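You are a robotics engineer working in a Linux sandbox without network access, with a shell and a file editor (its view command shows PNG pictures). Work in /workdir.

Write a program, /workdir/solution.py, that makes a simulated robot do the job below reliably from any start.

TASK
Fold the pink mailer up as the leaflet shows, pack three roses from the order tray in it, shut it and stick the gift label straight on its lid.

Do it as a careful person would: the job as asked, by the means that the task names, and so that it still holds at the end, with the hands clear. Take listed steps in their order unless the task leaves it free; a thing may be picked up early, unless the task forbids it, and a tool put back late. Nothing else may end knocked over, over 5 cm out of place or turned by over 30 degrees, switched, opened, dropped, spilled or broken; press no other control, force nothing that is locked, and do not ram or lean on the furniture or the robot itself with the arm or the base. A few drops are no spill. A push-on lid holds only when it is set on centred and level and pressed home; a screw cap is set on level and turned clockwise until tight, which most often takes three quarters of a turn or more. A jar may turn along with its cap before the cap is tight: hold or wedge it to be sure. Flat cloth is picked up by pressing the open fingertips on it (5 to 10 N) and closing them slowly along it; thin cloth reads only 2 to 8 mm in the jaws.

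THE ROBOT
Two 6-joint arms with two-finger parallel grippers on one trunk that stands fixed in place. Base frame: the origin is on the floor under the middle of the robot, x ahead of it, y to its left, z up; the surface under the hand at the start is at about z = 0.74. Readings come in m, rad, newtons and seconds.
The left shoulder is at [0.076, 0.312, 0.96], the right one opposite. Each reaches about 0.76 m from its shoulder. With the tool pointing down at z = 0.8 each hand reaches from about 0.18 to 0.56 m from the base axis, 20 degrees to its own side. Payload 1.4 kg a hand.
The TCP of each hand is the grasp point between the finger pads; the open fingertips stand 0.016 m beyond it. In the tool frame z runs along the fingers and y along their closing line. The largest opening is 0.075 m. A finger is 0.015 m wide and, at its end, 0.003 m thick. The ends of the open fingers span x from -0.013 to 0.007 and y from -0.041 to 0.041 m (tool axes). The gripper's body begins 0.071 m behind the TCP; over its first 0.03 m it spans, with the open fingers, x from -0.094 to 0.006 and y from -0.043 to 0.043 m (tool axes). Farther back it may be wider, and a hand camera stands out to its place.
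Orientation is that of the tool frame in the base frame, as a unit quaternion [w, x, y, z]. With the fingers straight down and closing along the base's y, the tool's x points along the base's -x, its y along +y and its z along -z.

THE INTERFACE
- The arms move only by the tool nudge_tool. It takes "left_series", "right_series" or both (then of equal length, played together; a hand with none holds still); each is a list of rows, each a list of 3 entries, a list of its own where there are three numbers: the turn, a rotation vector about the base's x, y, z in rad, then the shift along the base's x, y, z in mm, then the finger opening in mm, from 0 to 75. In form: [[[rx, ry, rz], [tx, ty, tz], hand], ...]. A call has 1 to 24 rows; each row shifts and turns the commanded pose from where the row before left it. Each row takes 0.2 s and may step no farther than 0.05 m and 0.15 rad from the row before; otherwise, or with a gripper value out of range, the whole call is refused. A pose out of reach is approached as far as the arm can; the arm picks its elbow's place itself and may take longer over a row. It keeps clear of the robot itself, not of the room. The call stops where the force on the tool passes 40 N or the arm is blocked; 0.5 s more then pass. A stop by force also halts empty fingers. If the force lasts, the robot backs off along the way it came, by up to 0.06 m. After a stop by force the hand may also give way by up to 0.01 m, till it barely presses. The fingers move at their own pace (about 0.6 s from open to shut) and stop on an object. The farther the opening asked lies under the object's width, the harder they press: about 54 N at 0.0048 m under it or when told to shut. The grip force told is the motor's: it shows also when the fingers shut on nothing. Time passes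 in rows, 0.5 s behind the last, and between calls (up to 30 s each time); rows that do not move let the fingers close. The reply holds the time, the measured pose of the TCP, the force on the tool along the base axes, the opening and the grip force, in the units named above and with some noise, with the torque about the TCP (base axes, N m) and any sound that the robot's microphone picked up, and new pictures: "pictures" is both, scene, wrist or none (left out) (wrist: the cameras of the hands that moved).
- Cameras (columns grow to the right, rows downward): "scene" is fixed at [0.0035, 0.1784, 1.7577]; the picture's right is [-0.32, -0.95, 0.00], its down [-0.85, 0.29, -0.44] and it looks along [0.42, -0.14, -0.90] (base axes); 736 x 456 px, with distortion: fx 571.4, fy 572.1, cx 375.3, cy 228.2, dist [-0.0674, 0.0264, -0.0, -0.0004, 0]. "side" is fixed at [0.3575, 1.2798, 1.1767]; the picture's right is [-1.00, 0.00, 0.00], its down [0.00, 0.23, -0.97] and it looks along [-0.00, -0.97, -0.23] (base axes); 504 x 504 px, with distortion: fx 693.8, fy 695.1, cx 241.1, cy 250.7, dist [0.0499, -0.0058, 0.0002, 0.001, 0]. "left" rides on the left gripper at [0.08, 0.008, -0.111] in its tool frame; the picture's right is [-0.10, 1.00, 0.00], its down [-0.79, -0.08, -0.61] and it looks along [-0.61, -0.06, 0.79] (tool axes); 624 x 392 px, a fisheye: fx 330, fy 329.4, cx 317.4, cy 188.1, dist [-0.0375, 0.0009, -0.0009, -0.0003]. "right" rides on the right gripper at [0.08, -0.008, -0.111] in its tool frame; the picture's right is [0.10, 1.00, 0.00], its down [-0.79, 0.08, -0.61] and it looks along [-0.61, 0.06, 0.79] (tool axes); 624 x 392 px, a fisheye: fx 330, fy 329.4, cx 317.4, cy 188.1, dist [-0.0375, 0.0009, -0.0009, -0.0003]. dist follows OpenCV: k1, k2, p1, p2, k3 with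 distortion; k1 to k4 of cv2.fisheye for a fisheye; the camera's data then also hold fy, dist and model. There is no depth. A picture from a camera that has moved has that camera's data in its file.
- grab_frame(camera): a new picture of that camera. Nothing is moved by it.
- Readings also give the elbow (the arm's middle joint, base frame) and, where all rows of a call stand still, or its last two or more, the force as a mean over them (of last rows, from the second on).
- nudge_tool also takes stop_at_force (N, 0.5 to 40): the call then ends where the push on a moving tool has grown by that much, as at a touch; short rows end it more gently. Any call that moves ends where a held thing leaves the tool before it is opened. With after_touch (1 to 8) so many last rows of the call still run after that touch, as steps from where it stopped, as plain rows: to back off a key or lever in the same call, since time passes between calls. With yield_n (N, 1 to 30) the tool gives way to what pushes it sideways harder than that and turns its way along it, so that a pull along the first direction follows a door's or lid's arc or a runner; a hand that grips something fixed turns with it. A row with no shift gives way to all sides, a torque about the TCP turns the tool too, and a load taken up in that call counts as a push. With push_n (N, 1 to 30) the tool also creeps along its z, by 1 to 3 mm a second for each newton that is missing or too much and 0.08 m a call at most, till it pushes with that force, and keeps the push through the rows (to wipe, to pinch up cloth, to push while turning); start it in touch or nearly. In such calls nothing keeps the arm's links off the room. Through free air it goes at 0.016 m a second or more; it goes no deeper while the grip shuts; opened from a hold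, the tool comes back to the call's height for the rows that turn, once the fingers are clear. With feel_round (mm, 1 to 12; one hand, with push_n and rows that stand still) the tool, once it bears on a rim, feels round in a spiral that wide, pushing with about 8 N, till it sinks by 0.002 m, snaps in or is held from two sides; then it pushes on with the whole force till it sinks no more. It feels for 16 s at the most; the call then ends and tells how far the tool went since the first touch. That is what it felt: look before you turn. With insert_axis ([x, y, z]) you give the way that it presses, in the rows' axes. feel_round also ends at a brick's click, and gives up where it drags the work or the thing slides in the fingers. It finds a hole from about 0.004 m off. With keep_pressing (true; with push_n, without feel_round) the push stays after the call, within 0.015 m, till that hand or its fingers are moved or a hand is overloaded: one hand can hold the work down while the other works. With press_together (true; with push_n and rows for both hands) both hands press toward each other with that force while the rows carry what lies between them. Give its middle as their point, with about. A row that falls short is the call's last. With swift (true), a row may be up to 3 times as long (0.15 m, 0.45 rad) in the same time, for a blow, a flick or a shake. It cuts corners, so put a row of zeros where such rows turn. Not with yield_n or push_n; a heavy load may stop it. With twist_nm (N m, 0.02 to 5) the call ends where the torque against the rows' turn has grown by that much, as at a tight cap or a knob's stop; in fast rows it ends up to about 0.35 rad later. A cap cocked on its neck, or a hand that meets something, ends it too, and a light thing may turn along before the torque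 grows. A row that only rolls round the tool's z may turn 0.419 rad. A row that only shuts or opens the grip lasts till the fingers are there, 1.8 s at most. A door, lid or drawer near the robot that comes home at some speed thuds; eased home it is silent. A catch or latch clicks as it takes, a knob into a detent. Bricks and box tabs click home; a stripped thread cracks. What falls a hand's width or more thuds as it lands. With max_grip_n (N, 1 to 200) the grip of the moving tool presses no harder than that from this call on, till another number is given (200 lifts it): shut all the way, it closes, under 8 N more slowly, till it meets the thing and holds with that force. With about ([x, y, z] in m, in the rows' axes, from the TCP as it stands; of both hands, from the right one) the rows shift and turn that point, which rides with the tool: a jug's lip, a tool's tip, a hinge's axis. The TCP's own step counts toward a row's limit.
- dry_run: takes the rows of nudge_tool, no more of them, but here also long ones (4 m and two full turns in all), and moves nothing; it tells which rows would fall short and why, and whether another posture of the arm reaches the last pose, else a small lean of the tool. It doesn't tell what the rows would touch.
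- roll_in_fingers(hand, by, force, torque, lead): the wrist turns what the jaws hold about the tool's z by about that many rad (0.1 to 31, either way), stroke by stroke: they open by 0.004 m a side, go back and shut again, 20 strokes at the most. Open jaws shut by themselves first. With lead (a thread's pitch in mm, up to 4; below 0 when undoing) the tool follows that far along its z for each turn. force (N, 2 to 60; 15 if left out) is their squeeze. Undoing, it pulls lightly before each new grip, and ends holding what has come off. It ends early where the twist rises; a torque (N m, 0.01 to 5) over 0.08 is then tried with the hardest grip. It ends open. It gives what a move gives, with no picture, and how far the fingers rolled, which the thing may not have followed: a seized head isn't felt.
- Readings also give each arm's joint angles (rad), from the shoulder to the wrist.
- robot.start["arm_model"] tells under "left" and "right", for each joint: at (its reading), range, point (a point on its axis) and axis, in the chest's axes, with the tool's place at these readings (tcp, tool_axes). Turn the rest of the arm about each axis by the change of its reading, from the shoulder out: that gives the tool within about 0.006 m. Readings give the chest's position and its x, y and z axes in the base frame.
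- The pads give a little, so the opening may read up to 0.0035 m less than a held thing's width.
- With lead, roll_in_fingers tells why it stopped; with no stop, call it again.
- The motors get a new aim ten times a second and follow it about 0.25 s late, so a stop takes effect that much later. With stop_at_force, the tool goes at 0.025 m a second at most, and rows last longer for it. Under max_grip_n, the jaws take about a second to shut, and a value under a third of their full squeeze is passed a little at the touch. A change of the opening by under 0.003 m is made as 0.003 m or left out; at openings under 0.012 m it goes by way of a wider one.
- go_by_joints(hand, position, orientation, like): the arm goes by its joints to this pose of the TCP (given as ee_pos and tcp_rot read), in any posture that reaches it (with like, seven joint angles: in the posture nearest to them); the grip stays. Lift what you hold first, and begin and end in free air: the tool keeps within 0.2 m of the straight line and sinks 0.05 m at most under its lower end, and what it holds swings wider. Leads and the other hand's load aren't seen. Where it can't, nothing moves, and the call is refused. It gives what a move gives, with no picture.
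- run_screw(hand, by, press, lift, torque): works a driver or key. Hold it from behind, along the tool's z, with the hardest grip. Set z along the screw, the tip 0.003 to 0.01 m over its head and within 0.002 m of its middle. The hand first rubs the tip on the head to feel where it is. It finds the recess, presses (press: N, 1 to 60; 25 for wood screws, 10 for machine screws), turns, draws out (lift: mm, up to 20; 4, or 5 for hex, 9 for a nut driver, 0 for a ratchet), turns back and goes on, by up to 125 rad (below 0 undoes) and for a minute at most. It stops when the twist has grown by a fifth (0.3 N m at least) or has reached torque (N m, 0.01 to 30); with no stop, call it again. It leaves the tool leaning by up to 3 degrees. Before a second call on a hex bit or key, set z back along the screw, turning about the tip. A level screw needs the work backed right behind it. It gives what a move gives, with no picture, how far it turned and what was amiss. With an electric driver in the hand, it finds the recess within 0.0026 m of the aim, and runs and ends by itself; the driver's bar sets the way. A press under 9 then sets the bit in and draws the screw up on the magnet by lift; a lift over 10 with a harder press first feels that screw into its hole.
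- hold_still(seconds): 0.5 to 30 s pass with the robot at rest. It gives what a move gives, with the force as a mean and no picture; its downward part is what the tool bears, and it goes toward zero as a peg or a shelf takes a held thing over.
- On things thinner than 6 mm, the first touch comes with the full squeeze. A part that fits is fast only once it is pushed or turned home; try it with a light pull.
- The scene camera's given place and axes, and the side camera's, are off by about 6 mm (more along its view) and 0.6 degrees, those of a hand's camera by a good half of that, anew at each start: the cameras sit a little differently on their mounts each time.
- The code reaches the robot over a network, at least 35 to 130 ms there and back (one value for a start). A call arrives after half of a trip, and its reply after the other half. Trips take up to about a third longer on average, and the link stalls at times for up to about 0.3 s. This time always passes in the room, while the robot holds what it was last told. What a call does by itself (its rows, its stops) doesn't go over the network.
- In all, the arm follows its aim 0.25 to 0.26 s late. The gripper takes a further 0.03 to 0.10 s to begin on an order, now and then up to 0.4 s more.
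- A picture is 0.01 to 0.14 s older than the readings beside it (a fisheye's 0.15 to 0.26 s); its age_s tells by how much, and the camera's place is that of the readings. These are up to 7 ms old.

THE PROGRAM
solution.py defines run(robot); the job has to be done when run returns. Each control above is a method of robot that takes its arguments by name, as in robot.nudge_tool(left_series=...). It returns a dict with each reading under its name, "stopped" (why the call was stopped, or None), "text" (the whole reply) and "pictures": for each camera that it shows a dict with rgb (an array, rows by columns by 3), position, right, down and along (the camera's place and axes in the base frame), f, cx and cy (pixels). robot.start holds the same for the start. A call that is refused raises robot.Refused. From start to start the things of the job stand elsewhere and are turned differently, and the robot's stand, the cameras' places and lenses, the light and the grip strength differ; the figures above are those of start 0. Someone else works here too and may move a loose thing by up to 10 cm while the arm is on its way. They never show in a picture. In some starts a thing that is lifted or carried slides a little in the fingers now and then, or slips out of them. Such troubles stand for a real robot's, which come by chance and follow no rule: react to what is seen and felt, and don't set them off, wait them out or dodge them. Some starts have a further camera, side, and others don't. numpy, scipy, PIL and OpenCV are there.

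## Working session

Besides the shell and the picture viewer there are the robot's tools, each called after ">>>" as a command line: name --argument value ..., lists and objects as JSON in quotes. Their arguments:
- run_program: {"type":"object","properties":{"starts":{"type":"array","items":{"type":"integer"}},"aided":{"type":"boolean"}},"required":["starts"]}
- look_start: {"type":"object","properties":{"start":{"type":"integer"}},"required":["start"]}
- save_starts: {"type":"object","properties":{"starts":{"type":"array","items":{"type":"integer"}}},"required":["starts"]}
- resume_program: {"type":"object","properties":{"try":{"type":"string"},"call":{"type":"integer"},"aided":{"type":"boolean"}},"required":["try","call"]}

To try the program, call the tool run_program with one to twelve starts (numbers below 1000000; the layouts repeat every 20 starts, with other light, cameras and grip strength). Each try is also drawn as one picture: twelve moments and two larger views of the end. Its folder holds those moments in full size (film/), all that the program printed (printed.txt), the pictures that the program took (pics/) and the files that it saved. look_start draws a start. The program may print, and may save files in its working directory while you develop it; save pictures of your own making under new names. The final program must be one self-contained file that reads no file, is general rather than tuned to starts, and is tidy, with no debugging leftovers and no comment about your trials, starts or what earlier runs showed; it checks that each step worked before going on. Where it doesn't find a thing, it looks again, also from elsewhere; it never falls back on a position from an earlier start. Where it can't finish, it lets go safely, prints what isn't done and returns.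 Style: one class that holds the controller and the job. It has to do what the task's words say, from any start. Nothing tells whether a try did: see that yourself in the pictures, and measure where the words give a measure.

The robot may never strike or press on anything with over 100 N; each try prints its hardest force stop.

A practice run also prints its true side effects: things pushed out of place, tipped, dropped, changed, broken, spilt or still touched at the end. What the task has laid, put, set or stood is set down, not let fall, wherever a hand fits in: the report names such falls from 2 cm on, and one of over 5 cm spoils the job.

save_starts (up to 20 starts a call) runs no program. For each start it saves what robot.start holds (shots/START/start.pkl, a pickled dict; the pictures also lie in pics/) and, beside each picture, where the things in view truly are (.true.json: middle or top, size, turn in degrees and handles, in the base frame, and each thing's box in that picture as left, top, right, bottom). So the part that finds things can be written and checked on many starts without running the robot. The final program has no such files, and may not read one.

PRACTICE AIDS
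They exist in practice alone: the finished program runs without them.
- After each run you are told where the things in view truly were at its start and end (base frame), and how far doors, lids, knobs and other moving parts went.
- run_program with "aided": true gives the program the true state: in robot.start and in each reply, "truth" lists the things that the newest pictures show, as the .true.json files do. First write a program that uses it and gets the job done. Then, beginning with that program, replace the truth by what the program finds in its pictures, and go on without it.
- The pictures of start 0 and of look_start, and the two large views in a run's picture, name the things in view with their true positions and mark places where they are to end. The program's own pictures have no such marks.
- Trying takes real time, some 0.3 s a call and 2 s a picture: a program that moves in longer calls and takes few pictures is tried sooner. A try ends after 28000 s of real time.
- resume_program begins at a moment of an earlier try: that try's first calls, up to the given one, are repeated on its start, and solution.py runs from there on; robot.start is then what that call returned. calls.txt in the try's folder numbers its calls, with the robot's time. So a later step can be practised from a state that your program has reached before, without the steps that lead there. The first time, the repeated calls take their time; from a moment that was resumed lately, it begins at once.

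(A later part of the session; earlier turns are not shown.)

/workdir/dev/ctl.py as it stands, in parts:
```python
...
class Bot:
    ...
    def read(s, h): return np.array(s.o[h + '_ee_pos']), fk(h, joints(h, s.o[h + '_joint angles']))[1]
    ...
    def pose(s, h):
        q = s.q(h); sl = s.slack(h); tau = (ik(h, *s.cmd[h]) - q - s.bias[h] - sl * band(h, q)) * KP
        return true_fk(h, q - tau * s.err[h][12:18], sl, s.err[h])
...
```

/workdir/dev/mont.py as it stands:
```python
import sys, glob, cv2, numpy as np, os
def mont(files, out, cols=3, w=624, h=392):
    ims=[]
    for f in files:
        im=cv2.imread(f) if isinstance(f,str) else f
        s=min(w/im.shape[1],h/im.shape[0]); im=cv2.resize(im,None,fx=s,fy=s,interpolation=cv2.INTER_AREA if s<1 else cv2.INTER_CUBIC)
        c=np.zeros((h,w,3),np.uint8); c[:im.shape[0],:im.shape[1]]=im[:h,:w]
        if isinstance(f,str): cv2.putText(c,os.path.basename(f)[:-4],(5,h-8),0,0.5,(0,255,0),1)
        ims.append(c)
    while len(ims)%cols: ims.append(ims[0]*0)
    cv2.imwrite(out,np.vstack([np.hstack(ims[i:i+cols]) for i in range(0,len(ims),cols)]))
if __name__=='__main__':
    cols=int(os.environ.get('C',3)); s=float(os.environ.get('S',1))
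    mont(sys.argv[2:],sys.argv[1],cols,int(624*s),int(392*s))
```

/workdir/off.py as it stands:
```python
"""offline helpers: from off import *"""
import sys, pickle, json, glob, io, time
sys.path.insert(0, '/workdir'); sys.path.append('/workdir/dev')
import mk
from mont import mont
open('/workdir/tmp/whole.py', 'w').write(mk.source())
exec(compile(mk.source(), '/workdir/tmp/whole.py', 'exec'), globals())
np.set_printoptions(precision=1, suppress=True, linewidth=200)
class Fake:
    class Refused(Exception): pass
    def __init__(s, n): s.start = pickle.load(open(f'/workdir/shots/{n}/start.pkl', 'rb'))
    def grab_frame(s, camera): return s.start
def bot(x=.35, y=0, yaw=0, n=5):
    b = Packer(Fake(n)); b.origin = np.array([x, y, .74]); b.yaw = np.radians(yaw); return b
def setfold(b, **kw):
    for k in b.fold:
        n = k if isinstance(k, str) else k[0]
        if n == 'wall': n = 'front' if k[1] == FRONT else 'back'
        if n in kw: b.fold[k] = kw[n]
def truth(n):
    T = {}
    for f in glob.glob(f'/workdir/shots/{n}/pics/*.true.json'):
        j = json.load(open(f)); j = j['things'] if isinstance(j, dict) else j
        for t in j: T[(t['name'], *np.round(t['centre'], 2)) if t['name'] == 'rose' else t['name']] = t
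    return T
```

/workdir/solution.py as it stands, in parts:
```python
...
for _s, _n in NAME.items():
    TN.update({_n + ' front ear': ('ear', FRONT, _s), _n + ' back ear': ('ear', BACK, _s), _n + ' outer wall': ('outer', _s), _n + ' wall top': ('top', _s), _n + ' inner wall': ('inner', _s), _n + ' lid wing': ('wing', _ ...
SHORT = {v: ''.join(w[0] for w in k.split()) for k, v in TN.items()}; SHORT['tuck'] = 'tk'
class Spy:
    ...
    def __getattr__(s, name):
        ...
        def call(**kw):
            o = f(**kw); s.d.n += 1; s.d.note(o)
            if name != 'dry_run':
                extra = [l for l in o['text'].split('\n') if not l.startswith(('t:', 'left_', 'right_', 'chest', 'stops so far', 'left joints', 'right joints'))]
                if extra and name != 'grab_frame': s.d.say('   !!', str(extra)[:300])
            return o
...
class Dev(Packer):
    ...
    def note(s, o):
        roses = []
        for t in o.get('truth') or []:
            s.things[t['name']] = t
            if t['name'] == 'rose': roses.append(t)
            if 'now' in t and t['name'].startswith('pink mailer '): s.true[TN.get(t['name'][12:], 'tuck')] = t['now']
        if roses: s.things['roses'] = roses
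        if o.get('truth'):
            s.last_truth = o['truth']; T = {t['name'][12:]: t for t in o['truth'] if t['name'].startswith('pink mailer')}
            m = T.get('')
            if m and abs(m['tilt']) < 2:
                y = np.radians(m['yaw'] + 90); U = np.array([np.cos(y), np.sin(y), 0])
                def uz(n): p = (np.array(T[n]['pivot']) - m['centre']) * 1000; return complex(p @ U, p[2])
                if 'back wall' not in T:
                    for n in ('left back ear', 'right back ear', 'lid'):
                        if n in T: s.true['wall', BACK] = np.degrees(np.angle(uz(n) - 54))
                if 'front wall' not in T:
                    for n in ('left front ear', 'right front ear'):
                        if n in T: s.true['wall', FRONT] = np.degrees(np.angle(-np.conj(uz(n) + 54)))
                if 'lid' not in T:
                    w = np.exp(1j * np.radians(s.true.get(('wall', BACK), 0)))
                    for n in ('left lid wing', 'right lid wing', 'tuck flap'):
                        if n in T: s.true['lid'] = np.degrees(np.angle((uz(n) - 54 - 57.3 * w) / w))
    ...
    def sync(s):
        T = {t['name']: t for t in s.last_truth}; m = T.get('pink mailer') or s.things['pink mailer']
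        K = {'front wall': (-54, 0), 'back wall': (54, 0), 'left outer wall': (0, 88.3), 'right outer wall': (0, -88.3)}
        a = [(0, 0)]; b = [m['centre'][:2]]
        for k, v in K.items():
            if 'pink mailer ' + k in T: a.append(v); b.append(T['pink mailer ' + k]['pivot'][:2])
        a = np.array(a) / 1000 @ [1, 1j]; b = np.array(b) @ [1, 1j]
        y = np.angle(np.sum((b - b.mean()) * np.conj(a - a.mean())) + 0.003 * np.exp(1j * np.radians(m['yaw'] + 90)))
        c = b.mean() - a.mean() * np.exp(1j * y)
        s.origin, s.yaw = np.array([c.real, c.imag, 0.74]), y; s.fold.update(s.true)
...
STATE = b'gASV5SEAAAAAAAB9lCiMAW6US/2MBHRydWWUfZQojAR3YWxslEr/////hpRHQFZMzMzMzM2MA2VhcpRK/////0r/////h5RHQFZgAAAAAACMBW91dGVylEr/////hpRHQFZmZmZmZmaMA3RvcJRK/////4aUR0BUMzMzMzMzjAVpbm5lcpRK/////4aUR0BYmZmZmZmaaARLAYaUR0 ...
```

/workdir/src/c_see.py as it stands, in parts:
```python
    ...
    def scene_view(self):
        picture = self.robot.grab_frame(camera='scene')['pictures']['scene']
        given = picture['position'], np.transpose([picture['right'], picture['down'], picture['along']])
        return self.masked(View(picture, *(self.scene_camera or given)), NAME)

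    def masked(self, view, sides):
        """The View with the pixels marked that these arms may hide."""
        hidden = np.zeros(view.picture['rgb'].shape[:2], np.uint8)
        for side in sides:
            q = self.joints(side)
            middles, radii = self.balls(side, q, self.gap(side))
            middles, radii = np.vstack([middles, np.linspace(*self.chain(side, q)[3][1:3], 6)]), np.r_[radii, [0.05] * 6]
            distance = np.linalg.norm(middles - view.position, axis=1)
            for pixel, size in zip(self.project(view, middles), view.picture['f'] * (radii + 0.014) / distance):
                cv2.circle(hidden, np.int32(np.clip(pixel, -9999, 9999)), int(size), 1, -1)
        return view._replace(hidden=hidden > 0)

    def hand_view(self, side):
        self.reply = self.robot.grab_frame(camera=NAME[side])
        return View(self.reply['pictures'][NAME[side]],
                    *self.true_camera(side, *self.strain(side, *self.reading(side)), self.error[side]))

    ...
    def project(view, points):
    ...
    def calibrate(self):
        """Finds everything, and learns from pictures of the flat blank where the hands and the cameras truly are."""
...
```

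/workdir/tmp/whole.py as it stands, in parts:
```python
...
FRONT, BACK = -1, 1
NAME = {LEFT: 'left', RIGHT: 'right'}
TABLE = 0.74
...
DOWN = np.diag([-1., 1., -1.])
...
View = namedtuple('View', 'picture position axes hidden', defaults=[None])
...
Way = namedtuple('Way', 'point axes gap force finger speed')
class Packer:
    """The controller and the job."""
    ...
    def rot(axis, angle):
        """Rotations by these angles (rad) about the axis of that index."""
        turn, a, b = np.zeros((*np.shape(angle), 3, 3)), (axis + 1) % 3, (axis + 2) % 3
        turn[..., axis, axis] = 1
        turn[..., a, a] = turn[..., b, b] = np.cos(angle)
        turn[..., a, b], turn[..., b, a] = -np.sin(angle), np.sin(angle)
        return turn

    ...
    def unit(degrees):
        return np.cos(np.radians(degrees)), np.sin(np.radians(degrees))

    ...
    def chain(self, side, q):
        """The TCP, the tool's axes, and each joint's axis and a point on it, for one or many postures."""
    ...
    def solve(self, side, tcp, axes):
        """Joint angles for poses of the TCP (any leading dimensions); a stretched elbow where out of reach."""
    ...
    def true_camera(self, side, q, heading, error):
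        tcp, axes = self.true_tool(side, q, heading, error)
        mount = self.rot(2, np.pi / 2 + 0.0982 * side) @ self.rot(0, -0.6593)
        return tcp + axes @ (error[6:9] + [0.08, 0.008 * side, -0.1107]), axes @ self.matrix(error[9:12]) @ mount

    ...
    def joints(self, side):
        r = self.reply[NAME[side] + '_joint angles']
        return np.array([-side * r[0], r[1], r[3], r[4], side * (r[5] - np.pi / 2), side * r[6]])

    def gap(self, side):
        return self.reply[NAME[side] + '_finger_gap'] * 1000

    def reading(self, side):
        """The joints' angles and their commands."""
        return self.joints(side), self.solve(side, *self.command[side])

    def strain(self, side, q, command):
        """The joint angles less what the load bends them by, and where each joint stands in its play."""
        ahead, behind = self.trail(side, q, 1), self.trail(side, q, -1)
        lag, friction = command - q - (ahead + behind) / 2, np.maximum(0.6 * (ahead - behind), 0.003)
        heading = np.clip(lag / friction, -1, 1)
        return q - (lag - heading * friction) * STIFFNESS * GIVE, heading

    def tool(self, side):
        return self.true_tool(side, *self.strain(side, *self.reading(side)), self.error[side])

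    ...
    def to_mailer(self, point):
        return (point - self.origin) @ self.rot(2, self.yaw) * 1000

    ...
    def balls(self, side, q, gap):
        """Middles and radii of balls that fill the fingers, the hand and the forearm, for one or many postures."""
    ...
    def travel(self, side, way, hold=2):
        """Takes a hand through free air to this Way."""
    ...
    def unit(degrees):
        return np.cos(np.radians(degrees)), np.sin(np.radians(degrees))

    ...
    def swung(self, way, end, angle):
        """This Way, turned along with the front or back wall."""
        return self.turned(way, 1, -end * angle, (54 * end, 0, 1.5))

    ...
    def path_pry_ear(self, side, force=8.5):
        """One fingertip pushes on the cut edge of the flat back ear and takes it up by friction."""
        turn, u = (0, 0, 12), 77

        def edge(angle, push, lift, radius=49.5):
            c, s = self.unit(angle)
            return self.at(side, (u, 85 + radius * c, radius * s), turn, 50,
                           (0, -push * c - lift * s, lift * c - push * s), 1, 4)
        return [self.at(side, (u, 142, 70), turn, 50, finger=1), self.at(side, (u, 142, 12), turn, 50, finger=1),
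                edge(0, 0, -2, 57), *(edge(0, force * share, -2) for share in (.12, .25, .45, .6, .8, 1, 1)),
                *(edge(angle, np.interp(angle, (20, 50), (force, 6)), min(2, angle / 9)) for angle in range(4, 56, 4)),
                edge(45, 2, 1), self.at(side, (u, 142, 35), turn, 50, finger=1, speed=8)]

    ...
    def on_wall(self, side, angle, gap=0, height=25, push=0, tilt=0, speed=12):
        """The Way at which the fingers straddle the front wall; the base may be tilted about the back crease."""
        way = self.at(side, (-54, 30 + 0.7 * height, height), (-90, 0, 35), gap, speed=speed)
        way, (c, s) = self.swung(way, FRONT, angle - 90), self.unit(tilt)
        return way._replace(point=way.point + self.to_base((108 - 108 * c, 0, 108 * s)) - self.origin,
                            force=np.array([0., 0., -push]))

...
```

```bash
cd /workdir && for f in 4 8 9 13 16; do echo "--- x$f"; cat exp/x$f.py; done
```

```text
--- x4
class Exp(Dev):
    def exp(s):
        s.sync(); h = RIGHT; o = LEFT; W = ('wall', BACK)
        for side in NAME: s.press_base(side, 0, 110, (0, -5, 15), 6)
        for du, f in ((-10, -2), (-20, -3), (-30, -3), (-30, 0)):
            s.move({side: [s.at(side, (du, 110, 3), (0, -5, 15), force=(f, 0, -6), speed=4)] for side in NAME}, pictures='wrist', tag='drag')
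        for side in NAME: s.release(side)
        s.snap('left'); s.sync()
        s.go(h, s.at(h, (60, 180, 120)))
        s.press_base(o, 150, 25, (0, -20, 30), 25)
        P = s.path_pry_wing(h, -5); s.go(h, *P[:2]); s.go(h, *P[2:-2], tag='pry', pictures='wrist'); s.go(h, *P[-2:], tag='free', pictures='wrist')
        P = s.path_grip_wing(h, -5, s.true[('wing', h)]); s.go(h, *P, hold=3, tag='grip', pictures='wrist')
        s.release(o, 40); s.press_base(o, -20, 132, (0, 0, 35), 25)
        g = P[-1]._replace(force=np.array([0, 0, 2.5]), speed=12)
        for a in (15, 30, 45, 60): s.go(h, s.swung(g, BACK, a - 7), s.swung(g, BACK, a), tag='raise%d' % a, pictures='wrist')
        s.snap('side')
        g = s.swung(g._replace(force=np.zeros(3)), BACK, 35); s.go(h, g, tag='lower'); g = g._replace(gap=30, finger=-h); s.go(h, g._replace(gap=0), g._replace(gap=50), hold=2)
        s.go(h, g._replace(gap=50, point=g.point - 0.07 * g.axes[:, 2]), s.at(h, (100, 190, 150), (0, -20, 40)), tag='off', pictures='wrist'); s.snap('side')
        P = s.path_turn_lid_over(h, -22)
        for a, b in ((1, 3), (3, 6), (6, 9), (9, 13), (13, 20)):
            s.go(h, *P[a:b], tag='turn%d' % b, pictures='wrist'); s.snap('side')
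        s.go(h, *[p._replace(force=np.zeros(3), speed=20) for p in P[-2:7:-1]], s.at(h, (60, 180, 120), (0, 0, 45)), tag='back', pictures='wrist')
        s.release(o, 150); s.snap('side'); s.snap('scene')
--- x8
class Exp(Dev):
    def exp(s):
        s.sync(); h = LEFT; o = RIGHT; W = ('wall', BACK); K = ('ear', BACK, h)
        def go(h, *P, **k):
            if not s.go(h, *P, pictures='wrist', **k): raise RuntimeError
        go(h, s.at(h, (60, 180, 150)))
        go(o, *s.path_press(o, 25, 15, (0, -20, 30), 20))
        P = s.path_pry_ear(h); go(h, *P[:2]); go(h, *P[2:-2], tag='pry'); go(h, *P[-2:], tag='free')
        P = s.path_grip_ear(h, s.true[K]); go(h, *P, hold=3, tag='grip'); g = s.eased(P[-1], speed=12)
        go(h, *[s.swung(g, BACK, a) for a in range(7, 57, 7)], tag='raise')
        g = s.swung(g, BACK, 27); go(h, g, g._replace(gap=40, point=g.point + [0, .015 * h, 0]), s.eased(g._replace(gap=40, point=g.point + [-.02, .03 * h, 0]), 60, 15), tag='off')
--- x9
class Exp(Dev):
    def exp(s):
        h = RIGHT; o = LEFT; W = ('wall', BACK)
        def go(h, *P, **k):
            if not s.go(h, *P, pictures='wrist', **k): raise RuntimeError
        def tip(a, r, n, t, speed=6):
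            c, sn = s.unit(a)
            return s.at(h, (54 + r * c + 3 * sn, 25, 3 + r * sn), (0, 0, 25), 0, n * np.array([-sn, 0, c]) - t * np.array([c, 0, sn]), speed=speed)
        s.reply = s.robot.hold_still(seconds=10)
        go(h, tip(148, 54, 4, 0), tip(135, 56, 1, 0), tip(110, 75, 0, -1, 12), s.at(h, (70, 40, 120), (0, 0, 45), speed=15), s.at(h, (85, 60, 170), (0, 0, 45)), s.at(h, (85, 160, 170), (0, 0, 45)), s.aside(h), tag='back')
        s.release(o, 120); go(o, s.at(o, (0, 230, 220))); s.sync(); w = s.true[W]
        go(h, s.on_lid(h, w + 18, 160, 190, speed=25), s.on_lid(h, w + 18, 0, 190, speed=25))
        for a in (80, 65, 50, 35, 25): go(h, s.on_lid(h, a, 0, 190, push=.3), tag='tip%d' % a)
        h, o = o, h; t = s.things['pink mailer']['tilt']
        go(o, s.at(o, (150, 100, 220), (-30, -10, 35)), s.on_wall(o, t, 60, 110, tilt=t, speed=30), s.on_wall(o, t, 60, 80, tilt=t, speed=25), s.on_wall(o, t, 60, tilt=t), tag='straddle')
        go(o, s.on_wall(o, t, tilt=t), hold=4, tag='grip')
        go(o, *[s.on_wall(o, t + (90 - t) * x, push=3 + 7 * (x == 1), tilt=t * (1 - x)) for x in np.linspace(.1, 1, 10)], tag='down')
        s.sync()
        P = s.path_fold_ear(h, BACK)
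        go(h, s.aside(h), *P[:3]); go(h, *P[3:9], tag='ear')
        for p in P[9:14]: go(h, p, tag='ear')
        go(h, p, hold=15, tag='ear'); go(h, *P[15:], s.aside(h), tag='ear out')
--- x13
class Exp(Dev):
    def exp(s):
        h = LEFT; o = RIGHT; W = ('wall', BACK)
        def go(h, *P, **k):
            if not s.go(h, *P, pictures='wrist', **k): raise RuntimeError
        s.snap('side')
        t = s.things['pink mailer']['tilt']; c, sn = s.unit(t)
        d = s.to_mailer(np.array(s.things['pink mailer']['centre'])) - [54 - 54 * c, 0, 54 * sn]; s.say('off', d, t, s.true)
        s.origin = s.to_base([d[0], d[1], 0]); z = d[2]
        up = lambda w, k=1: w._replace(point=w.point + [0, 0, k * z / 1000])
        go(o, up(s.on_wall(o, t, 60, 70, tilt=t)), up(s.on_wall(o, t, 60, tilt=t)), tag='straddle')
        go(o, up(s.on_wall(o, t, tilt=t)), hold=4, tag='grip')
        if s.gap(o) < 1: return
        go(o, *[up(s.on_wall(o, t + (90 - t) * x, push=3 + 7 * (x == 1), tilt=t * (1 - x)), 1 - x) for x in np.linspace(.1, 1, 10)], tag='down')
        s.snap('side'); s.sync(); s.say(s.origin, s.yaw)
--- x16
class Exp(Dev):
    def exp(s):
        h = LEFT; o = RIGHT; W = ('wall', BACK)
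        def go(h, *P, **k):
            if not s.go(h, *P, pictures='wrist', **k): s.move({h: P[-1:], o: [hold]}, pictures='wrist', **k)
        s.sync(); hold = s.swung(s.way[o], FRONT, -3); go(o, hold, tag='87')
        def tip(a, v=100, speed=12): return s.at(h, s.spot('lid', (185, v, -4), {W: a}), (0, 5, 45), speed=speed)
        go(h, tip(60, 170, 30), tip(60), tag='behind')
        for a in (92, 95, 98):
            go(h, tip(80), tip(a, speed=6), tag='nudge'); go(h, tip(75, speed=8), tag='back')
            if s.true[W] > 86: break
        go(h, tip(75, 170), s.aside(h), tag='away')
        s.sync(); P = s.path_roll(h, -33, -12)
        go(h, P[0])
        go(o, s.turned(hold._replace(force=hold.force * .3, speed=4), 0, 7 * h, (0, 88 * o, 0)), tag='tilt')
        go(h, *P[1:3], tag='under')
        s.move({h: [P[3]], o: [hold._replace(speed=4)]}, pictures='wrist', tag='level')
        for a, b in ((4, 10), (10, 14), (14, 15), (15, 16), (16, 19), (19, 23)):
            go(h, *P[a:b], tag='roll%d' % b)
        go(h, P[-1], hold=5, tag='hold')
        s.snap('side')
```

```bash
cd /workdir && df -h . | tail -1; du -sh runs; ls runs/068_start5 runs/068_start5/pics | head -30; tail -5 runs/068_start5/calls.txt | cut -c1-200; free -g | head -2; for f in 18 21 22; do echo "--- x$f"; cat exp/x$f.py; done
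```

```text
/dev/vda        252G  2.5G   79G   4% /
1.1G	runs
runs/068_start5:
calls.txt
film
film.png
log.pkl
log.txt
pics
printed.txt
solution.py

runs/068_start5/pics:
321_side.json
321_side.png
322_right.json
322_right.png
323_right.json
323_right.png
324_side.json
324_side.png
325_left.json
325_left.png
326_left.json
326_left.png
328_side.json
328_side.png
329_right.json
329_right.png
330_side.json
330_side.png
331_right.json
271 665.3 s nudge_tool
272 668.7 s nudge_tool
273 670.5 s nudge_tool
274 670.6 s grab_frame
275 673.8 s nudge_tool
               total        used        free      shared  buff/cache   available
Mem:               3           0           3           0           0           3
--- x18
class Exp(Dev):
    def exp(s):
        W = ('wall', BACK)
        def go(h, *P, **k):
            if not s.go(h, *P, pictures='wrist', **k): s.move({h: P[-1:], o: [hold]}, pictures='wrist', **k)
        s.sync(); o = RIGHT; h = LEFT; hold = s.way[o]
        def w(z, gap, f=0, speed=25): return s.at(h, (-5, 85, z), (0, -33, 0), gap, (0, 0, -f), speed=speed)
        go(h, s.at(h, (-30, 180, 150), (0, -33, 10)), w(90, 40), w(28, 40, speed=12)); go(h, w(28, 0), hold=4, tag='grip')
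        go(o, s.eased(hold)._replace(gap=30), hold=2, tag='open'); go(o, s.on_wall(o, 88, 30, 100), s.aside(o))
        hold = w(28, 0, 8); h, o = o, h; go(o, hold, tag='push'); s.sync()
        for end in (BACK, FRONT):
            P = s.path_fold_ear(h, end, radius=30)
            go(h, *P[:3]); go(h, *P[3:9], tag='ear'); go(h, *P[9:12], tag='ear'); go(h, *P[12:15], hold=15, tag='ear'); go(h, *P[15:], s.aside(h), tag='ear out')
        s.sync(); P = s.path_roll(h, -33, -12)
        go(h, P[0])
        go(o, s.turned(hold._replace(force=hold.force * .3, speed=4), 0, 7 * h, (0, 88 * o, 0)), tag='tilt')
        go(h, *P[1:3], tag='under')
        s.move({h: [P[3]], o: [hold._replace(speed=4)]}, pictures='wrist', tag='level')
        for a, b in ((4, 10), (10, 14), (14, 15), (15, 16), (16, 19), (19, 23)):
            go(h, *P[a:b], tag='roll%d' % b)
        go(h, P[-1], hold=10, tag='hold')
        go(h, s.at(h, (-12, 85, 20), (0, -33, 0), 25), hold=3, tag='open')
--- x21
class Exp(Dev):
    def exp(s):
        h = LEFT; W = ('wall', BACK)
        def go(h, *P, **k):
            if not s.go(h, *P, pictures='wrist', **k): raise RuntimeError
        hold = s.way[h]; s.sync()
        go(h, s.eased(hold)); go(h, s.eased(hold, 3)._replace(gap=30), hold=2, tag='open'); go(h, s.at(h, (-30, 85, 90), (0, -33, 0), 30), s.at(h, (-40, 180, 140), (0, -30, 10), 30), s.aside(h))
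        R = [s.to_mailer(np.array(r['centre'])) for r in s.things['roses']]; s.say(R)
        def w(u, v, z, spin, lean, gap, speed=25):
            A = s.rot(2, s.yaw + np.radians(spin)) @ s.rot(1, -np.radians(lean)) @ DOWN
            return Way(s.to_base((u, v, z + 33)) + A @ [.006, 0, .014], A, gap, np.zeros(3), 0, speed)
        for r, sp, (u, v, spin, lean) in zip(R, (0, 30, -10), ((25, 0, 0, 45), (-3, -43, -115, 25), (-3, 43, -65, 25))):
            go(h, w(*r[:2], 80, sp, lean, 64), w(*r[:2], 4, sp, lean, 64, 12), tag='down'); go(h, w(*r[:2], 4, sp, lean, 0), hold=8, max_grip_n=10, tag='grip')
            go(h, w(*r[:2], 80, sp, lean, 0, 15), w(-40, 130, 80, spin, lean, 0), w(u - 15, v, 78, spin, lean, 0)); s.say([(x['centre'], x['tilt']) for x in s.things['roses']])
            go(h, w(u - 5, v, 55, spin, lean, 0, 10), w(u, v, 2, spin, lean, 0, 8)); go(h, w(u, v, 2, spin, lean, s.gap(h) + 7), hold=2, tag='open'); g = s.opening[h]
            go(h, w(u - 5, v, 60, spin, lean, g, 10), w(-40, 130, 80, spin, lean, g)); s.say([(s.to_mailer(np.array(x['centre'])).round(), x['tilt']) for x in s.things['roses']])
        go(h, s.aside(h), max_grip_n=200)
--- x22
class Exp(Dev):
    def exp(s):
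        def go(h, *P, **k):
            if not s.go(h, *P, pictures='wrist' if 'tag' in k else 'none', **k): raise RuntimeError
        def w(h, z, gap, f=0, speed=25, u=-22): return s.at(h, (u, 85, z), (0, -38, 0), gap, (0, 0, -f), speed=speed)
        def hold(h):
            go(h, s.at(h, (-60, 180, 130), (0, -38, 10)), w(h, 85, 26, u=-40), w(h, 38, 26, speed=12)); go(h, w(h, 38, 0), w(h, 38, 0), w(h, 38, 0), w(h, 38, 0), w(h, 38, 0, 8), tag='hold')
        def free(h):
            go(h, w(h, 38, 0)); go(h, w(h, 38, 26), w(h, 38, 26), w(h, 85, 26, u=-40), s.at(h, (-60, 180, 130), (0, -38, 10)), s.aside(h))
        def wing(h):
            T = lambda a, g=0, d=0, **k: s.on_wing(h, a, g, 45, d, **k)
            go(h, T(0, 50, 90, speed=25), T(0, 50)); go(h, T(0), hold=4, tag='grip')
            go(h, *[T(a) for a in (15, 30, 45, 60, 75)], hold=10, tag='75')
            go(h, T(60), T(38), T(38, 30), T(38, 30, 80), s.aside(h), tag='off'); s.sync()
            P = s.path_fold_wing(h)
            go(h, P[0], s.eased(P[2], speed=15), *P[4:], hold=4, tag='pinch')
            go(h, s.eased(P[13]), s.eased(P[10]), s.eased(P[6]), s.at(h, (52, 170, 110), (90, 0, 50), 70), s.aside(h), tag='off'); s.sync()
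        s.sync(); hold(RIGHT); wing(LEFT); hold(LEFT); free(RIGHT); s.sync(); h = RIGHT
        T = lambda *a, **k: s.on_tuck(h, *a, **k)
        go(h, s.at(h, (40, 150, 250), (70, -15, 30)), T(0, 5, 60, 80, 25), T(0, 0, 60)); go(h, T(0, 0), hold=4, tag='grip')
        go(h, *[T(0, a) for a in (15, 30, 45, 60)], T(-15, 85), T(-35, 115), hold=40, tag='115')
        go(h, T(-25, 85), T(-15, 60), T(-15, 60, 40), T(-15, 60, 40, 80), s.at(h, (0, 150, 230), (70, -35, 30)), s.aside(h), tag='off'); s.sync()
        wing(RIGHT); s.snap('side')
```

```bash
cd /workdir && cat > src/z_dev.py <<'E'

import pickle, base64, traceback, time
np.set_printoptions(precision=1, suppress=True, linewidth=200)
TN = {'front wall': ('wall', FRONT), 'back wall': ('wall', BACK), 'lid': 'lid', 'tuck flap': 'tuck'}
for _s, _n in NAME.items():
    TN.update({_n + ' front ear': ('ear', FRONT, _s), _n + ' back ear': ('ear', BACK, _s), _n + ' outer wall': ('outer', _s), _n + ' wall top': ('top', _s), _n + ' inner wall': ('inner', _s), _n + ' lid wing': ('wing', _s)})
SHORT = {v: ''.join(w[0] for w in k.split()) for k, v in TN.items()}; SHORT.update(tuck='tk', tilt='tilt', lift='lift', roll='roll')
def plain(x):
    if isinstance(x, (Way, Block, View)): return ['#' + type(x).__name__, *map(plain, x)]
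    if isinstance(x, dict): return {k: plain(v) for k, v in x.items()}
    if isinstance(x, (list, tuple)): return type(x)(map(plain, x))
    if isinstance(x, np.ndarray) and x.ndim == 3 and x.dtype == np.uint8: return ['#png', cv2.imencode('.png', x)[1].tobytes()]
    if isinstance(x, np.ndarray) and x.ndim == 2 and x.dtype == bool: return ['#mask', cv2.imencode('.png', np.uint8(x))[1].tobytes()]
    return x
def rich(x):
    if isinstance(x, list) and x and isinstance(x[0], str) and x[0][:1] == '#':
        if x[0] == '#png': return cv2.imdecode(np.frombuffer(x[1], np.uint8), 1)
        if x[0] == '#mask': return cv2.imdecode(np.frombuffer(x[1], np.uint8), 0) > 0
        return globals()[x[0][1:]](*map(rich, x[1:]))
    if isinstance(x, dict): return {k: rich(v) for k, v in x.items()}
    if isinstance(x, (list, tuple)): return type(x)(map(rich, x))
    return x
def r0(x): return str(np.round(x).astype(int).tolist()).replace(' ', '')
class Stop(BaseException): pass
class Spy:
    def __init__(s, robot, dev): s.__dict__.update(r=robot, d=dev)
    def __getattr__(s, name):
        f = getattr(s.r, name)
        if name in ('start', 'Refused'): return f
        def call(**kw):
            o = f(**kw); s.d.n += 1; s.d.note(o)
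            if name not in ('dry_run', 'grab_frame'):
                extra = [l for l in o['text'].split('\n') if not l.startswith(('t:', 'left_', 'right_', 'chest', 'stops so far', 'left joints', 'right joints'))]
                if extra: s.d.say('   !!', s.d.n, str(extra)[:300])
            return o
        return call
class Dev(Packer):
    def __init__(s, robot, state=None):
        s.txt = open('log.txt', 'w'); s.pk = open('log.pkl', 'wb'); s.n = 0; s.true = {}; s.shown = {}; s.T = {}; s.last_truth = []
        super().__init__(robot); s.robot = Spy(robot, s)
        if state: s.__dict__.update(state)
        s.note(robot.start)
    def say(s, *a): print(*a, file=s.txt, flush=True)
    def note(s, o):
        if not o.get('truth'): return
        s.last_truth = o['truth']; s.T.update({t['name']: t for t in o['truth']})
        roses = [t for t in o['truth'] if t['name'] == 'rose']
        if roses: s.T['roses'] = roses
        T = {t['name'][12:]: t for t in o['truth'] if t['name'].startswith('pink mailer')}
        s.true.update({TN[k]: t['now'] for k, t in T.items() if k})
        m = T.get('')
        if m:
            y = np.radians(m['yaw'] + 90); U = np.array([np.cos(y), np.sin(y), 0])
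            if abs(m['tilt']) < 2:
                def uz(n): p = (np.array(T[n]['pivot']) - m['centre']) * 1000; return complex(p @ U, p[2])
                for n in T:
                    if 'back wall' not in T and n in ('left back ear', 'right back ear', 'lid'): s.true['wall', BACK] = np.degrees(np.angle(uz(n) - 54))
                    if 'front wall' not in T and n in ('left front ear', 'right front ear'): s.true['wall', FRONT] = np.degrees(np.angle(-np.conj(uz(n) + 54)))
                w = np.exp(1j * np.radians(s.true.get(('wall', BACK), 0)))
                for n in T:
                    if 'lid' not in T and n in ('left lid wing', 'right lid wing', 'tuck flap'): s.true['lid'] = np.degrees(np.angle((uz(n) - 54 - 57.3 * w) / w))
            c, sn = s.unit(m['tilt'])
            K = {'front wall': (54 - 108 * c, 0), 'back wall': (54, 0), 'left outer wall': (54 - 54 * c, 88.3), 'right outer wall': (54 - 54 * c, -88.3)}
            a = [(54 - 54 * c, 0)] + [v for k, v in K.items() if k in T]; b = [m['centre'][:2]] + [T[k]['pivot'][:2] for k in K if k in T]
            a = np.array(a) / 1000 @ [1, 1j]; b = np.array(b) @ [1, 1j]
            y = np.angle(np.sum((b - b.mean()) * np.conj(a - a.mean())) + 0.003 * np.exp(1j * y)); o = b.mean() - a.mean() * np.exp(1j * y)
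            s.pose = np.array([o.real, o.imag, 0.74]), y; s.true.update(tilt=m['tilt'], lift=round(1000 * (m['centre'][2] - .7415) - 54 * sn) * (m['tilt'] > 3))
    def news(s):
        now = {SHORT[k]: round(v) for k, v in s.true.items()}
        if hasattr(s, 'pose'): now['box'] = r0([*s.to_mailer(s.pose[0])[:2], np.degrees(s.pose[1] - s.yaw)])
        out = ' '.join(f'{k}={v}' for k, v in sorted(now.items()) if s.shown.get(k, 0) != v); s.shown = now
        return out
    def state(s): return {k: v for k, v in s.__dict__.items() if k not in ('robot', 'reply', 'pk', 'txt')}
    def mark(s, tag, **kw):
        pickle.dump(plain(dict(tag=tag, n=s.n, state=s.state(), reply={k: v for k, v in s.reply.items() if k != 'pictures'}, **kw)), s.pk); s.pk.flush()
    def move(s, paths, hold=0, **options):
        st = [f for f in traceback.extract_stack()[:-1] if f.name not in ('go', 'move')]
        tag = st[-1].name
        if getattr(s, 'watch', 0) and tag != 'travel' and s.last_truth: options.setdefault('pictures', 'wrist')
        super().move(paths, hold, **options); t = s.news()
        for h, p in paths.items():
            tip = s.tip(h)
            if tag != 'travel' or getattr(s, 'loud', 0): s.say(f"{s.n} {tag} {NAME[h][0]} {r0(tip)} d={r0(tip - s.to_mailer(p[-1].point))} F={r0(np.array(s.reply[NAME[h] + '_contact_force']) @ s.rot(2, s.yaw))} g={s.gap(h):.1f} {t}"); t = ''
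        if t: s.say(s.n, tag, t)
    def snap(s, cam='side'):
        if cam in s.robot.start['pictures'] or cam in getattr(s, 'cams', ()): s.robot.grab_frame(camera=cam)
def run(robot):
    st = rich(pickle.loads(base64.b64decode(STATE)))
    if st: st = min(st, key=lambda x: np.abs(np.r_[x[0]['left_joint angles'], x[0]['right_joint angles']] - np.r_[robot.start['left_joint angles'], robot.start['right_joint angles']]).sum())[1]
    b = Exp(robot, st)
    if not st: b.cams = list(robot.start['pictures'])
    try: b.exp()
    except Stop: b.say('stop')
    except Exception: b.say(traceback.format_exc())
    b.say('end t', b.reply['t'], 'cpu', round(time.process_time()))
E
cat > mk.py <<'E'
"""mk.py EXP [RUN:TAG-or-CALL ...]"""
import sys, pickle, base64, glob
def source(): return ''.join(open(f).read() for f in sorted(glob.glob('/workdir/src/[a-y]_*.py')))
def marks(run):
    with open(sorted(glob.glob(f'/workdir/runs/{run}') or glob.glob(f'/workdir/runs/{run}*'))[0] + '/log.pkl', 'rb') as f:
        while True:
            try: yield pickle.load(f)
            except EOFError: return
if __name__ == '__main__':
    st = []
    for a in sys.argv[2:]:
        run, key = a.split(':')
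        l = [l for l in marks(run) if key in (str(l['n']), l['tag'])][-1]
        st.append((l['reply'], l['state'])); print(run, 'call', l['n'], l['tag'])
    src = source() + open('/workdir/src/z_dev.py').read() + open(f'/workdir/exp/{sys.argv[1]}.py').read() + f'\nSTATE = {base64.b64encode(pickle.dumps(st))!r}\n'
    compile(src, 'solution.py', 'exec'); open('/workdir/solution.py', 'w').write(src)
E
python3 - <<'E'
p='/workdir/off.py'; s=open(p).read()
s=s.replace("""open('/workdir/tmp/whole.py', 'w').write(mk.source())
exec(compile(mk.source(), '/workdir/tmp/whole.py', 'exec'), globals())""","""from mk import marks
_src = mk.source() + open('/workdir/src/z_dev.py').read()
open('/workdir/tmp/whole.py', 'w').write(_src)
exec(compile(_src, '/workdir/tmp/whole.py', 'exec'), globals())""")
s+='''
_B = None
def revive(m):
    global _B
    _B = _B or Fake(5)
    m = rich(m); b = Packer(_B); b.__dict__.update(m['state']); b.reply = m['reply']; return b, m
def runs(prefix): return sorted((d.split('/')[-1] for p in prefix.split() for d in glob.glob(f'/workdir/runs/{p}*')))
'''
open(p,'w').write(s)
p='/workdir/src/c_see.py'; s=open(p).read()
s=s.replace("""            q = self.joints(side)
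            middles, radii = self.balls(side, q, self.gap(side))
            middles, radii = np.vstack([middles, np.linspace(*self.chain(side, q)[3][1:3], 6)]), np.r_[radii, [0.05] * 6]
            distance = np.linalg.norm(middles - view.position, axis=1)
            for pixel, size in zip(self.project(view, middles), view.picture['f'] * (radii + 0.014) / distance):""","""            q = self.solve(side, *self.tool(side))
            middles, radii = self.balls(side, q, self.gap(side))
            middles, radii = np.vstack([middles, np.linspace(*self.chain(side, q)[3][1:3], 6)]), np.r_[radii, [0.06] * 6]
            sizes = view.picture['f'] * (radii / np.linalg.norm(middles - view.position, axis=1) + 0.02)
            for pixel, size in zip(self.project(view, middles), sizes):""")
s=s.replace("""        return View(self.reply['pictures'][NAME[side]],
                    *self.true_camera(side, *self.strain(side, *self.reading(side)), self.error[side]))""","""        camera = self.true_camera(side, *self.strain(side, *self.reading(side)), self.error[side])
        return self.masked(View(self.reply['pictures'][NAME[side]], *camera))""")
s=s.replace("(self.scene_camera or given)), NAME)","(self.scene_camera or given)))").replace("def masked(self, view, sides):","def masked(self, view):").replace("that these arms may hide","that the arms may hide").replace("        for side in sides:\n            q = self.solve","        for side in NAME:\n            q = self.solve")
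open(p,'w').write(s)
E
cat > exp/y1.py <<'E'
class Exp(Dev):
    def fit_errors(s, sights):
        s.mark('sights', sights=sights); t = time.time(); ok = super().fit_errors(sights); s.say('fit', ok, s.last_score, round(time.time() - t), s.news()); return ok
    def scene_view(s):
        v = super().scene_view(); s.mark('scene', view=v); return v
    def exp(s):
        s.scene_view(); s.calibrate(); s.scene_view()
        for h in NAME: s.mark('hand', view=s.hand_view(h))
        s.say(s.news(), list(s.things))
        for h in NAME: s.travel(h, Way(np.array([0.22, 0.36 * h, TABLE + 0.18]), DOWN, 0, np.zeros(3), 0, 30))
        s.scene_view()
E
python3 mk.py y1
```

```text
(no output)
```

>>> run_program --starts '[0,9,15]' --aided true

```text
start 0: the program crashed; ended at 0 s after 0 calls; force stops 0; side effects: none; picture: runs/069_start0/film.png
truly, at the start (base frame, m): pink mailer middle [0.305, -0.104, 0.741], turned -70.0 degrees; rose middle [0.549, 0.34, 0.769], turned -79.0 degrees; pink mailer inside top [0.308, -0.103, 0.743], turned -70.0 degrees; rose middle [0.47, 0.244, 0.769], turned 141.0 degrees; rose middle [0.476, 0.32, 0.769], turned -149.0 degrees; gift label middle [0.432, -0.339, 0.815], turned -123.0 degrees; pink mailer front wall middle [0.227, -0.132, 0.741], turned to -0.0 degrees (shut 90.0, open 0.0); pink mailer left front ear middle [0.192, -0.029, 0.741], turned to -0.0 degrees (shut 90.0, open 0.0); pink mailer left outer wall middle [0.265, 0.006, 0.741], turned to 0.0 degrees (shut 90.0, open 0.0); pink mailer left wall top middle [0.254, 0.036, 0.741], turned to -0.0 degrees (shut 90.0, open 0.0); pink mailer back wall middle [0.382, -0.076, 0.741], turned to -0.0 degrees (shut 90.0, open 0.0); pink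 mailer left back ear middle [0.344, 0.026, 0.741], turned to 0.0 degrees (shut 90.0, open 0.0); pink mailer left inner wall middle [0.244, 0.066, 0.741], turned to -0.0 degrees (shut 90.0, open 0.0); pink mailer right front ear middle [0.265, -0.234, 0.741], turned to -0.0 degrees (shut 90.0, open 0.0); pink mailer right outer wall middle [0.344, -0.214, 0.741], turned to 0.0 degrees (shut 90.0, open 0.0); pink mailer right back ear middle [0.418, -0.179, 0.741], turned to 0.0 degrees (shut 90.0, open 0.0)
truly, at the end (base frame, m): pink mailer middle [0.305, -0.104, 0.741], turned -70.0 degrees; rose middle [0.549, 0.34, 0.769], turned -79.0 degrees; pink mailer inside top [0.308, -0.103, 0.743], turned -70.0 degrees; rose middle [0.47, 0.244, 0.769], turned 141.0 degrees; rose middle [0.476, 0.32, 0.769], turned -149.0 degrees; gift label middle [0.432, -0.339, 0.815], turned -123.0 degrees; pink mailer front wall middle [0.227, -0.132, 0.741], turned to -0.0 degrees (shut 90.0, open 0.0); pink mailer left front ear middle [0.192, -0.029, 0.741], turned to -0.0 degrees (shut 90.0, open 0.0); pink mailer left outer wall middle [0.265, 0.006, 0.741], turned to 0.0 degrees (shut 90.0, open 0.0); pink mailer left wall top middle [0.254, 0.036, 0.741], turned to -0.0 degrees (shut 90.0, open 0.0); pink mailer back wall middle [0.382, -0.076, 0.741], turned to -0.0 degrees (shut 90.0, open 0.0); pink mailer left back ear middle [0.344, 0.026, 0.741], turned to 0.0 degrees (shut 90.0, open 0.0); pink mailer left inner wall middle [0.244, 0.066, 0.741], turned to -0.0 degrees (shut 90.0, open 0.0); pink mailer right front ear middle [0.265, -0.234, 0.741], turned to -0.0 degrees (shut 90.0, open 0.0); pink mailer right outer wall middle [0.344, -0.214, 0.741], turned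 to 0.0 degrees (shut 90.0, open 0.0); pink mailer right back ear middle [0.418, -0.179, 0.741], turned to 0.0 degrees (shut 90.0, open 0.0)
truly, parts that move: pink mailer front wall turns from 90 (shut) to 0 (open) degrees: -0 at the start, -0 to -0 on the way, -0 at the end; pink mailer left front ear turns from 90 (shut) to 0 (open) degrees: -0 at the start, -0 to -0 on the way, -0 at the end; pink mailer left outer wall turns from 90 (shut) to 0 (open) degrees: 0 at the start, 0 to 0 on the way, 0 at the end; pink mailer left wall top turns from 90 (shut) to 0 (open) degrees: -0 at the start, -0 to -0 on the way, -0 at the end; pink mailer back wall turns from 90 (shut) to 0 (open) degrees: -0 at the start, -0 to -0 on the way, -0 at the end; pink mailer left back ear turns from 90 (shut) to 0 (open) degrees: 0 at the start, 0 to 0 on the way, 0 at the end; pink mailer left inner wall turns from 90 (shut) to 0 (open) degrees: -0 at the start, -0 to -0 on the way, -0 at the end; pink mailer right front ear turns from 90 (shut) to 0 (open) degrees: -0 at the start, -0 to -0 on the way, -0 at the end
Traceback (most recent call last):
  File "solution.py", line 1042, in run
    b = Exp(robot, st)
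  File "solution.py", line 994, in __init__
    s.note(robot.start)
    ~~~~~~^^^^^^^^^^^^^
  File "solution.py", line 1002, in note
    s.true.update({TN[k]: t['now'] for k, t in T.items() if k})
                   ~~^^^
KeyError: 'inside'

start 9: the program crashed; ended at 0 s after 0 calls; force stops 0; side effects: none; picture: runs/069_start9/film.png
truly, at the start (base frame, m): pink mailer middle [0.29, -0.06, 0.741], turned -62.0 degrees; rose middle [0.375, 0.263, 0.769], turned -44.0 degrees; pink mailer inside top [0.293, -0.058, 0.743], turned -62.0 degrees; rose middle [0.336, 0.328, 0.769], turned 26.0 degrees; rose middle [0.449, 0.277, 0.769], turned -114.0 degrees; gift label middle [0.401, -0.432, 0.815], turned -65.0 degrees; pink mailer right outer wall middle [0.345, -0.163, 0.741], turned to 0.0 degrees (shut 90.0, open 0.0); pink mailer back wall middle [0.363, -0.021, 0.741], turned to -0.0 degrees (shut 90.0, open 0.0); pink mailer right back ear middle [0.412, -0.117, 0.741], turned to 0.0 degrees (shut 90.0, open 0.0); pink mailer right wall top middle [0.36, -0.191, 0.741], turned to -0.0 degrees (shut 90.0, open 0.0); pink mailer front wall middle [0.217, -0.099, 0.741], turned to -0.0 degrees (shut 90.0, open 0.0); pink mailer right front ear middle [0.269, -0.194, 0.741], turned to -0.0 degrees (shut 90.0, open 0.0); pink mailer right inner wall middle [0.375, -0.219, 0.741], turned to -0.0 degrees (shut 90.0, open 0.0); pink mailer lid middle [0.434, 0.017, 0.741], turned to -0.0 degrees (shut 90.0, open 0.0); pink mailer right lid wing middle [0.481, -0.069, 0.741], turned to 0.0 degrees (shut 90.0, open 0.0); pink mailer left back ear middle [0.31, 0.074, 0.741], turned to 0.0 degrees (shut 90.0, open 0.0)
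truly, at the end (base frame, m): pink mailer middle [0.29, -0.06, 0.741], turned -62.0 degrees; rose middle [0.375, 0.263, 0.769], turned -44.0 degrees; pink mailer inside top [0.293, -0.058, 0.743], turned -62.0 degrees; rose middle [0.336, 0.328, 0.769], turned 26.0 degrees; rose middle [0.449, 0.277, 0.769], turned -114.0 degrees; gift label middle [0.401, -0.432, 0.815], turned -65.0 degrees; pink mailer right outer wall middle [0.345, -0.163, 0.741], turned to 0.0 degrees (shut 90.0, open 0.0); pink mailer back wall middle [0.363, -0.021, 0.741], turned to -0.0 degrees (shut 90.0, open 0.0); pink mailer right back ear middle [0.412, -0.117, 0.741], turned to 0.0 degrees (shut 90.0, open 0.0); pink mailer right wall top middle [0.36, -0.191, 0.741], turned to -0.0 degrees (shut 90.0, open 0.0); pink mailer front wall middle [0.217, -0.099, 0.741], turned to -0.0 degrees (shut 90.0, open 0.0); pink mailer right front ear middle [0.269, -0.194, 0.741], turned to -0.0 degrees (shut 90.0, open 0.0); pink mailer right inner wall middle [0.375, -0.219, 0.741], turned to -0.0 degrees (shut 90.0, open 0.0); pink mailer lid middle [0.434, 0.017, 0.741], turned to -0.0 degrees (shut 90.0, open 0.0); pink mailer right lid wing middle [0.481, -0.069, 0.741], turned to 0.0 degrees (shut 90.0, open 0.0); pink mailer left back ear middle [0.31, 0.074, 0.741], turned to 0.0 degrees (shut 90.0, open 0.0)
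truly, parts that move: pink mailer right outer wall turns from 90 (shut) to 0 (open) degrees: 0 at the start, 0 to 0 on the way, 0 at the end; pink mailer back wall turns from 90 (shut) to 0 (open) degrees: -0 at the start, -0 to -0 on the way, -0 at the end; pink mailer right back ear turns from 90 (shut) to 0 (open) degrees: 0 at the start, 0 to 0 on the way, 0 at the end; pink mailer right wall top turns from 90 (shut) to 0 (open) degrees: -0 at the start, -0 to -0 on the way, -0 at the end; pink mailer front wall turns from 90 (shut) to 0 (open) degrees: -0 at the start, -0 to -0 on the way, -0 at the end; pink mailer right front ear turns from 90 (shut) to 0 (open) degrees: -0 at the start, -0 to -0 on the way, -0 at the end; pink mailer right inner wall turns from 90 (shut) to 0 (open) degrees: -0 at the start, -0 to -0 on the way, -0 at the end; pink mailer lid turns from 90 (shut) to 0 (open) degrees: -0 at the start, -0 to -0 on the way, -0 at the end
Traceback (most recent call last):
  File "solution.py", line 1042, in run
    b = Exp(robot, st)
  File "solution.py", line 994, in __init__
    s.note(robot.start)
    ~~~~~~^^^^^^^^^^^^^
  File "solution.py", line 1002, in note
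    s.true.update({TN[k]: t['now'] for k, t in T.items() if k})
                   ~~^^^
KeyError: 'inside'

start 15: the program crashed; ended at 0 s after 0 calls; force stops 0; side effects: none; picture: runs/069_start15/film.png
truly, at the start (base frame, m): pink mailer middle [0.311, -0.086, 0.741], turned -92.0 degrees; rose middle [0.402, 0.22, 0.769], turned 173.0 degrees; pink mailer inside top [0.315, -0.086, 0.743], turned -92.0 degrees; rose middle [0.405, 0.296, 0.769], turned 103.0 degrees; rose middle [0.334, 0.323, 0.769], turned 33.0 degrees; gift label middle [0.405, -0.322, 0.815], turned -101.0 degrees; pink mailer back wall middle [0.394, -0.089, 0.741], turned to -0.0 degrees (shut 90.0, open 0.0); pink mailer front wall middle [0.229, -0.084, 0.741], turned to -0.0 degrees (shut 90.0, open 0.0); pink mailer right outer wall middle [0.308, -0.203, 0.741], turned to 0.0 degrees (shut 90.0, open 0.0); pink mailer right back ear middle [0.389, -0.197, 0.741], turned to 0.0 degrees (shut 90.0, open 0.0); pink mailer right front ear middle [0.227, -0.192, 0.741], turned to -0.0 degrees (shut 90.0, open 0.0); pink mailer right wall top middle [0.307, -0.235, 0.741], turned to -0.0 degrees (shut 90.0, open 0.0); pink mailer left inner wall middle [0.317, 0.094, 0.741], turned to -0.0 degrees (shut 90.0, open 0.0); pink mailer left outer wall middle [0.315, 0.031, 0.741], turned to 0.0 degrees (shut 90.0, open 0.0); pink mailer left wall top middle [0.316, 0.063, 0.741], turned to -0.0 degrees (shut 90.0, open 0.0); pink mailer right inner wall middle [0.306, -0.266, 0.741], turned to -0.0 degrees (shut 90.0, open 0.0)
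truly, at the end (base frame, m): pink mailer middle [0.311, -0.086, 0.741], turned -92.0 degrees; rose middle [0.402, 0.22, 0.769], turned 173.0 degrees; pink mailer inside top [0.315, -0.086, 0.743], turned -92.0 degrees; rose middle [0.405, 0.296, 0.769], turned 103.0 degrees; rose middle [0.334, 0.323, 0.769], turned 33.0 degrees; gift label middle [0.405, -0.322, 0.815], turned -101.0 degrees; pink mailer back wall middle [0.394, -0.089, 0.741], turned to -0.0 degrees (shut 90.0, open 0.0); pink mailer front wall middle [0.229, -0.084, 0.741], turned to -0.0 degrees (shut 90.0, open 0.0); pink mailer right outer wall middle [0.308, -0.203, 0.741], turned to 0.0 degrees (shut 90.0, open 0.0); pink mailer right back ear middle [0.389, -0.197, 0.741], turned to 0.0 degrees (shut 90.0, open 0.0); pink mailer right front ear middle [0.227, -0.192, 0.741], turned to -0.0 degrees (shut 90.0, open 0.0); pink mailer right wall top middle [0.307, -0.235, 0.741], turned to -0.0 degrees (shut 90.0, open 0.0); pink mailer left inner wall middle [0.317, 0.094, 0.741], turned to -0.0 degrees (shut 90.0, open 0.0); pink mailer left outer wall middle [0.315, 0.031, 0.741], turned to 0.0 degrees (shut 90.0, open 0.0); pink mailer left wall top middle [0.316, 0.063, 0.741], turned to -0.0 degrees (shut 90.0, open 0.0); pink mailer right inner wall middle [0.306, -0.266, 0.741], turned to -0.0 degrees (shut 90.0, open 0.0)
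truly, parts that move: pink mailer back wall turns from 90 (shut) to 0 (open) degrees: -0 at the start, -0 to -0 on the way, -0 at the end; pink mailer front wall turns from 90 (shut) to 0 (open) degrees: -0 at the start, -0 to -0 on the way, -0 at the end; pink mailer right outer wall turns from 90 (shut) to 0 (open) degrees: 0 at the start, 0 to 0 on the way, 0 at the end; pink mailer right back ear turns from 90 (shut) to 0 (open) degrees: 0 at the start, 0 to 0 on the way, 0 at the end; pink mailer right front ear turns from 90 (shut) to 0 (open) degrees: -0 at the start, -0 to -0 on the way, -0 at the end; pink mailer right wall top turns from 90 (shut) to 0 (open) degrees: -0 at the start, -0 to -0 on the way, -0 at the end; pink mailer left inner wall turns from 90 (shut) to 0 (open) degrees: -0 at the start, -0 to -0 on the way, -0 at the end; pink mailer left outer wall turns from 90 (shut) to 0 (open) degrees: 0 at the start, 0 to 0 on the way, 0 at the end
Traceback (most recent call last):
  File "solution.py", line 1042, in run
    b = Exp(robot, st)
  File "solution.py", line 994, in __init__
    s.note(robot.start)
    ~~~~~~^^^^^^^^^^^^^
  File "solution.py", line 1002, in note
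    s.true.update({TN[k]: t['now'] for k, t in T.items() if k})
                   ~~^^^
KeyError: 'inside'
```

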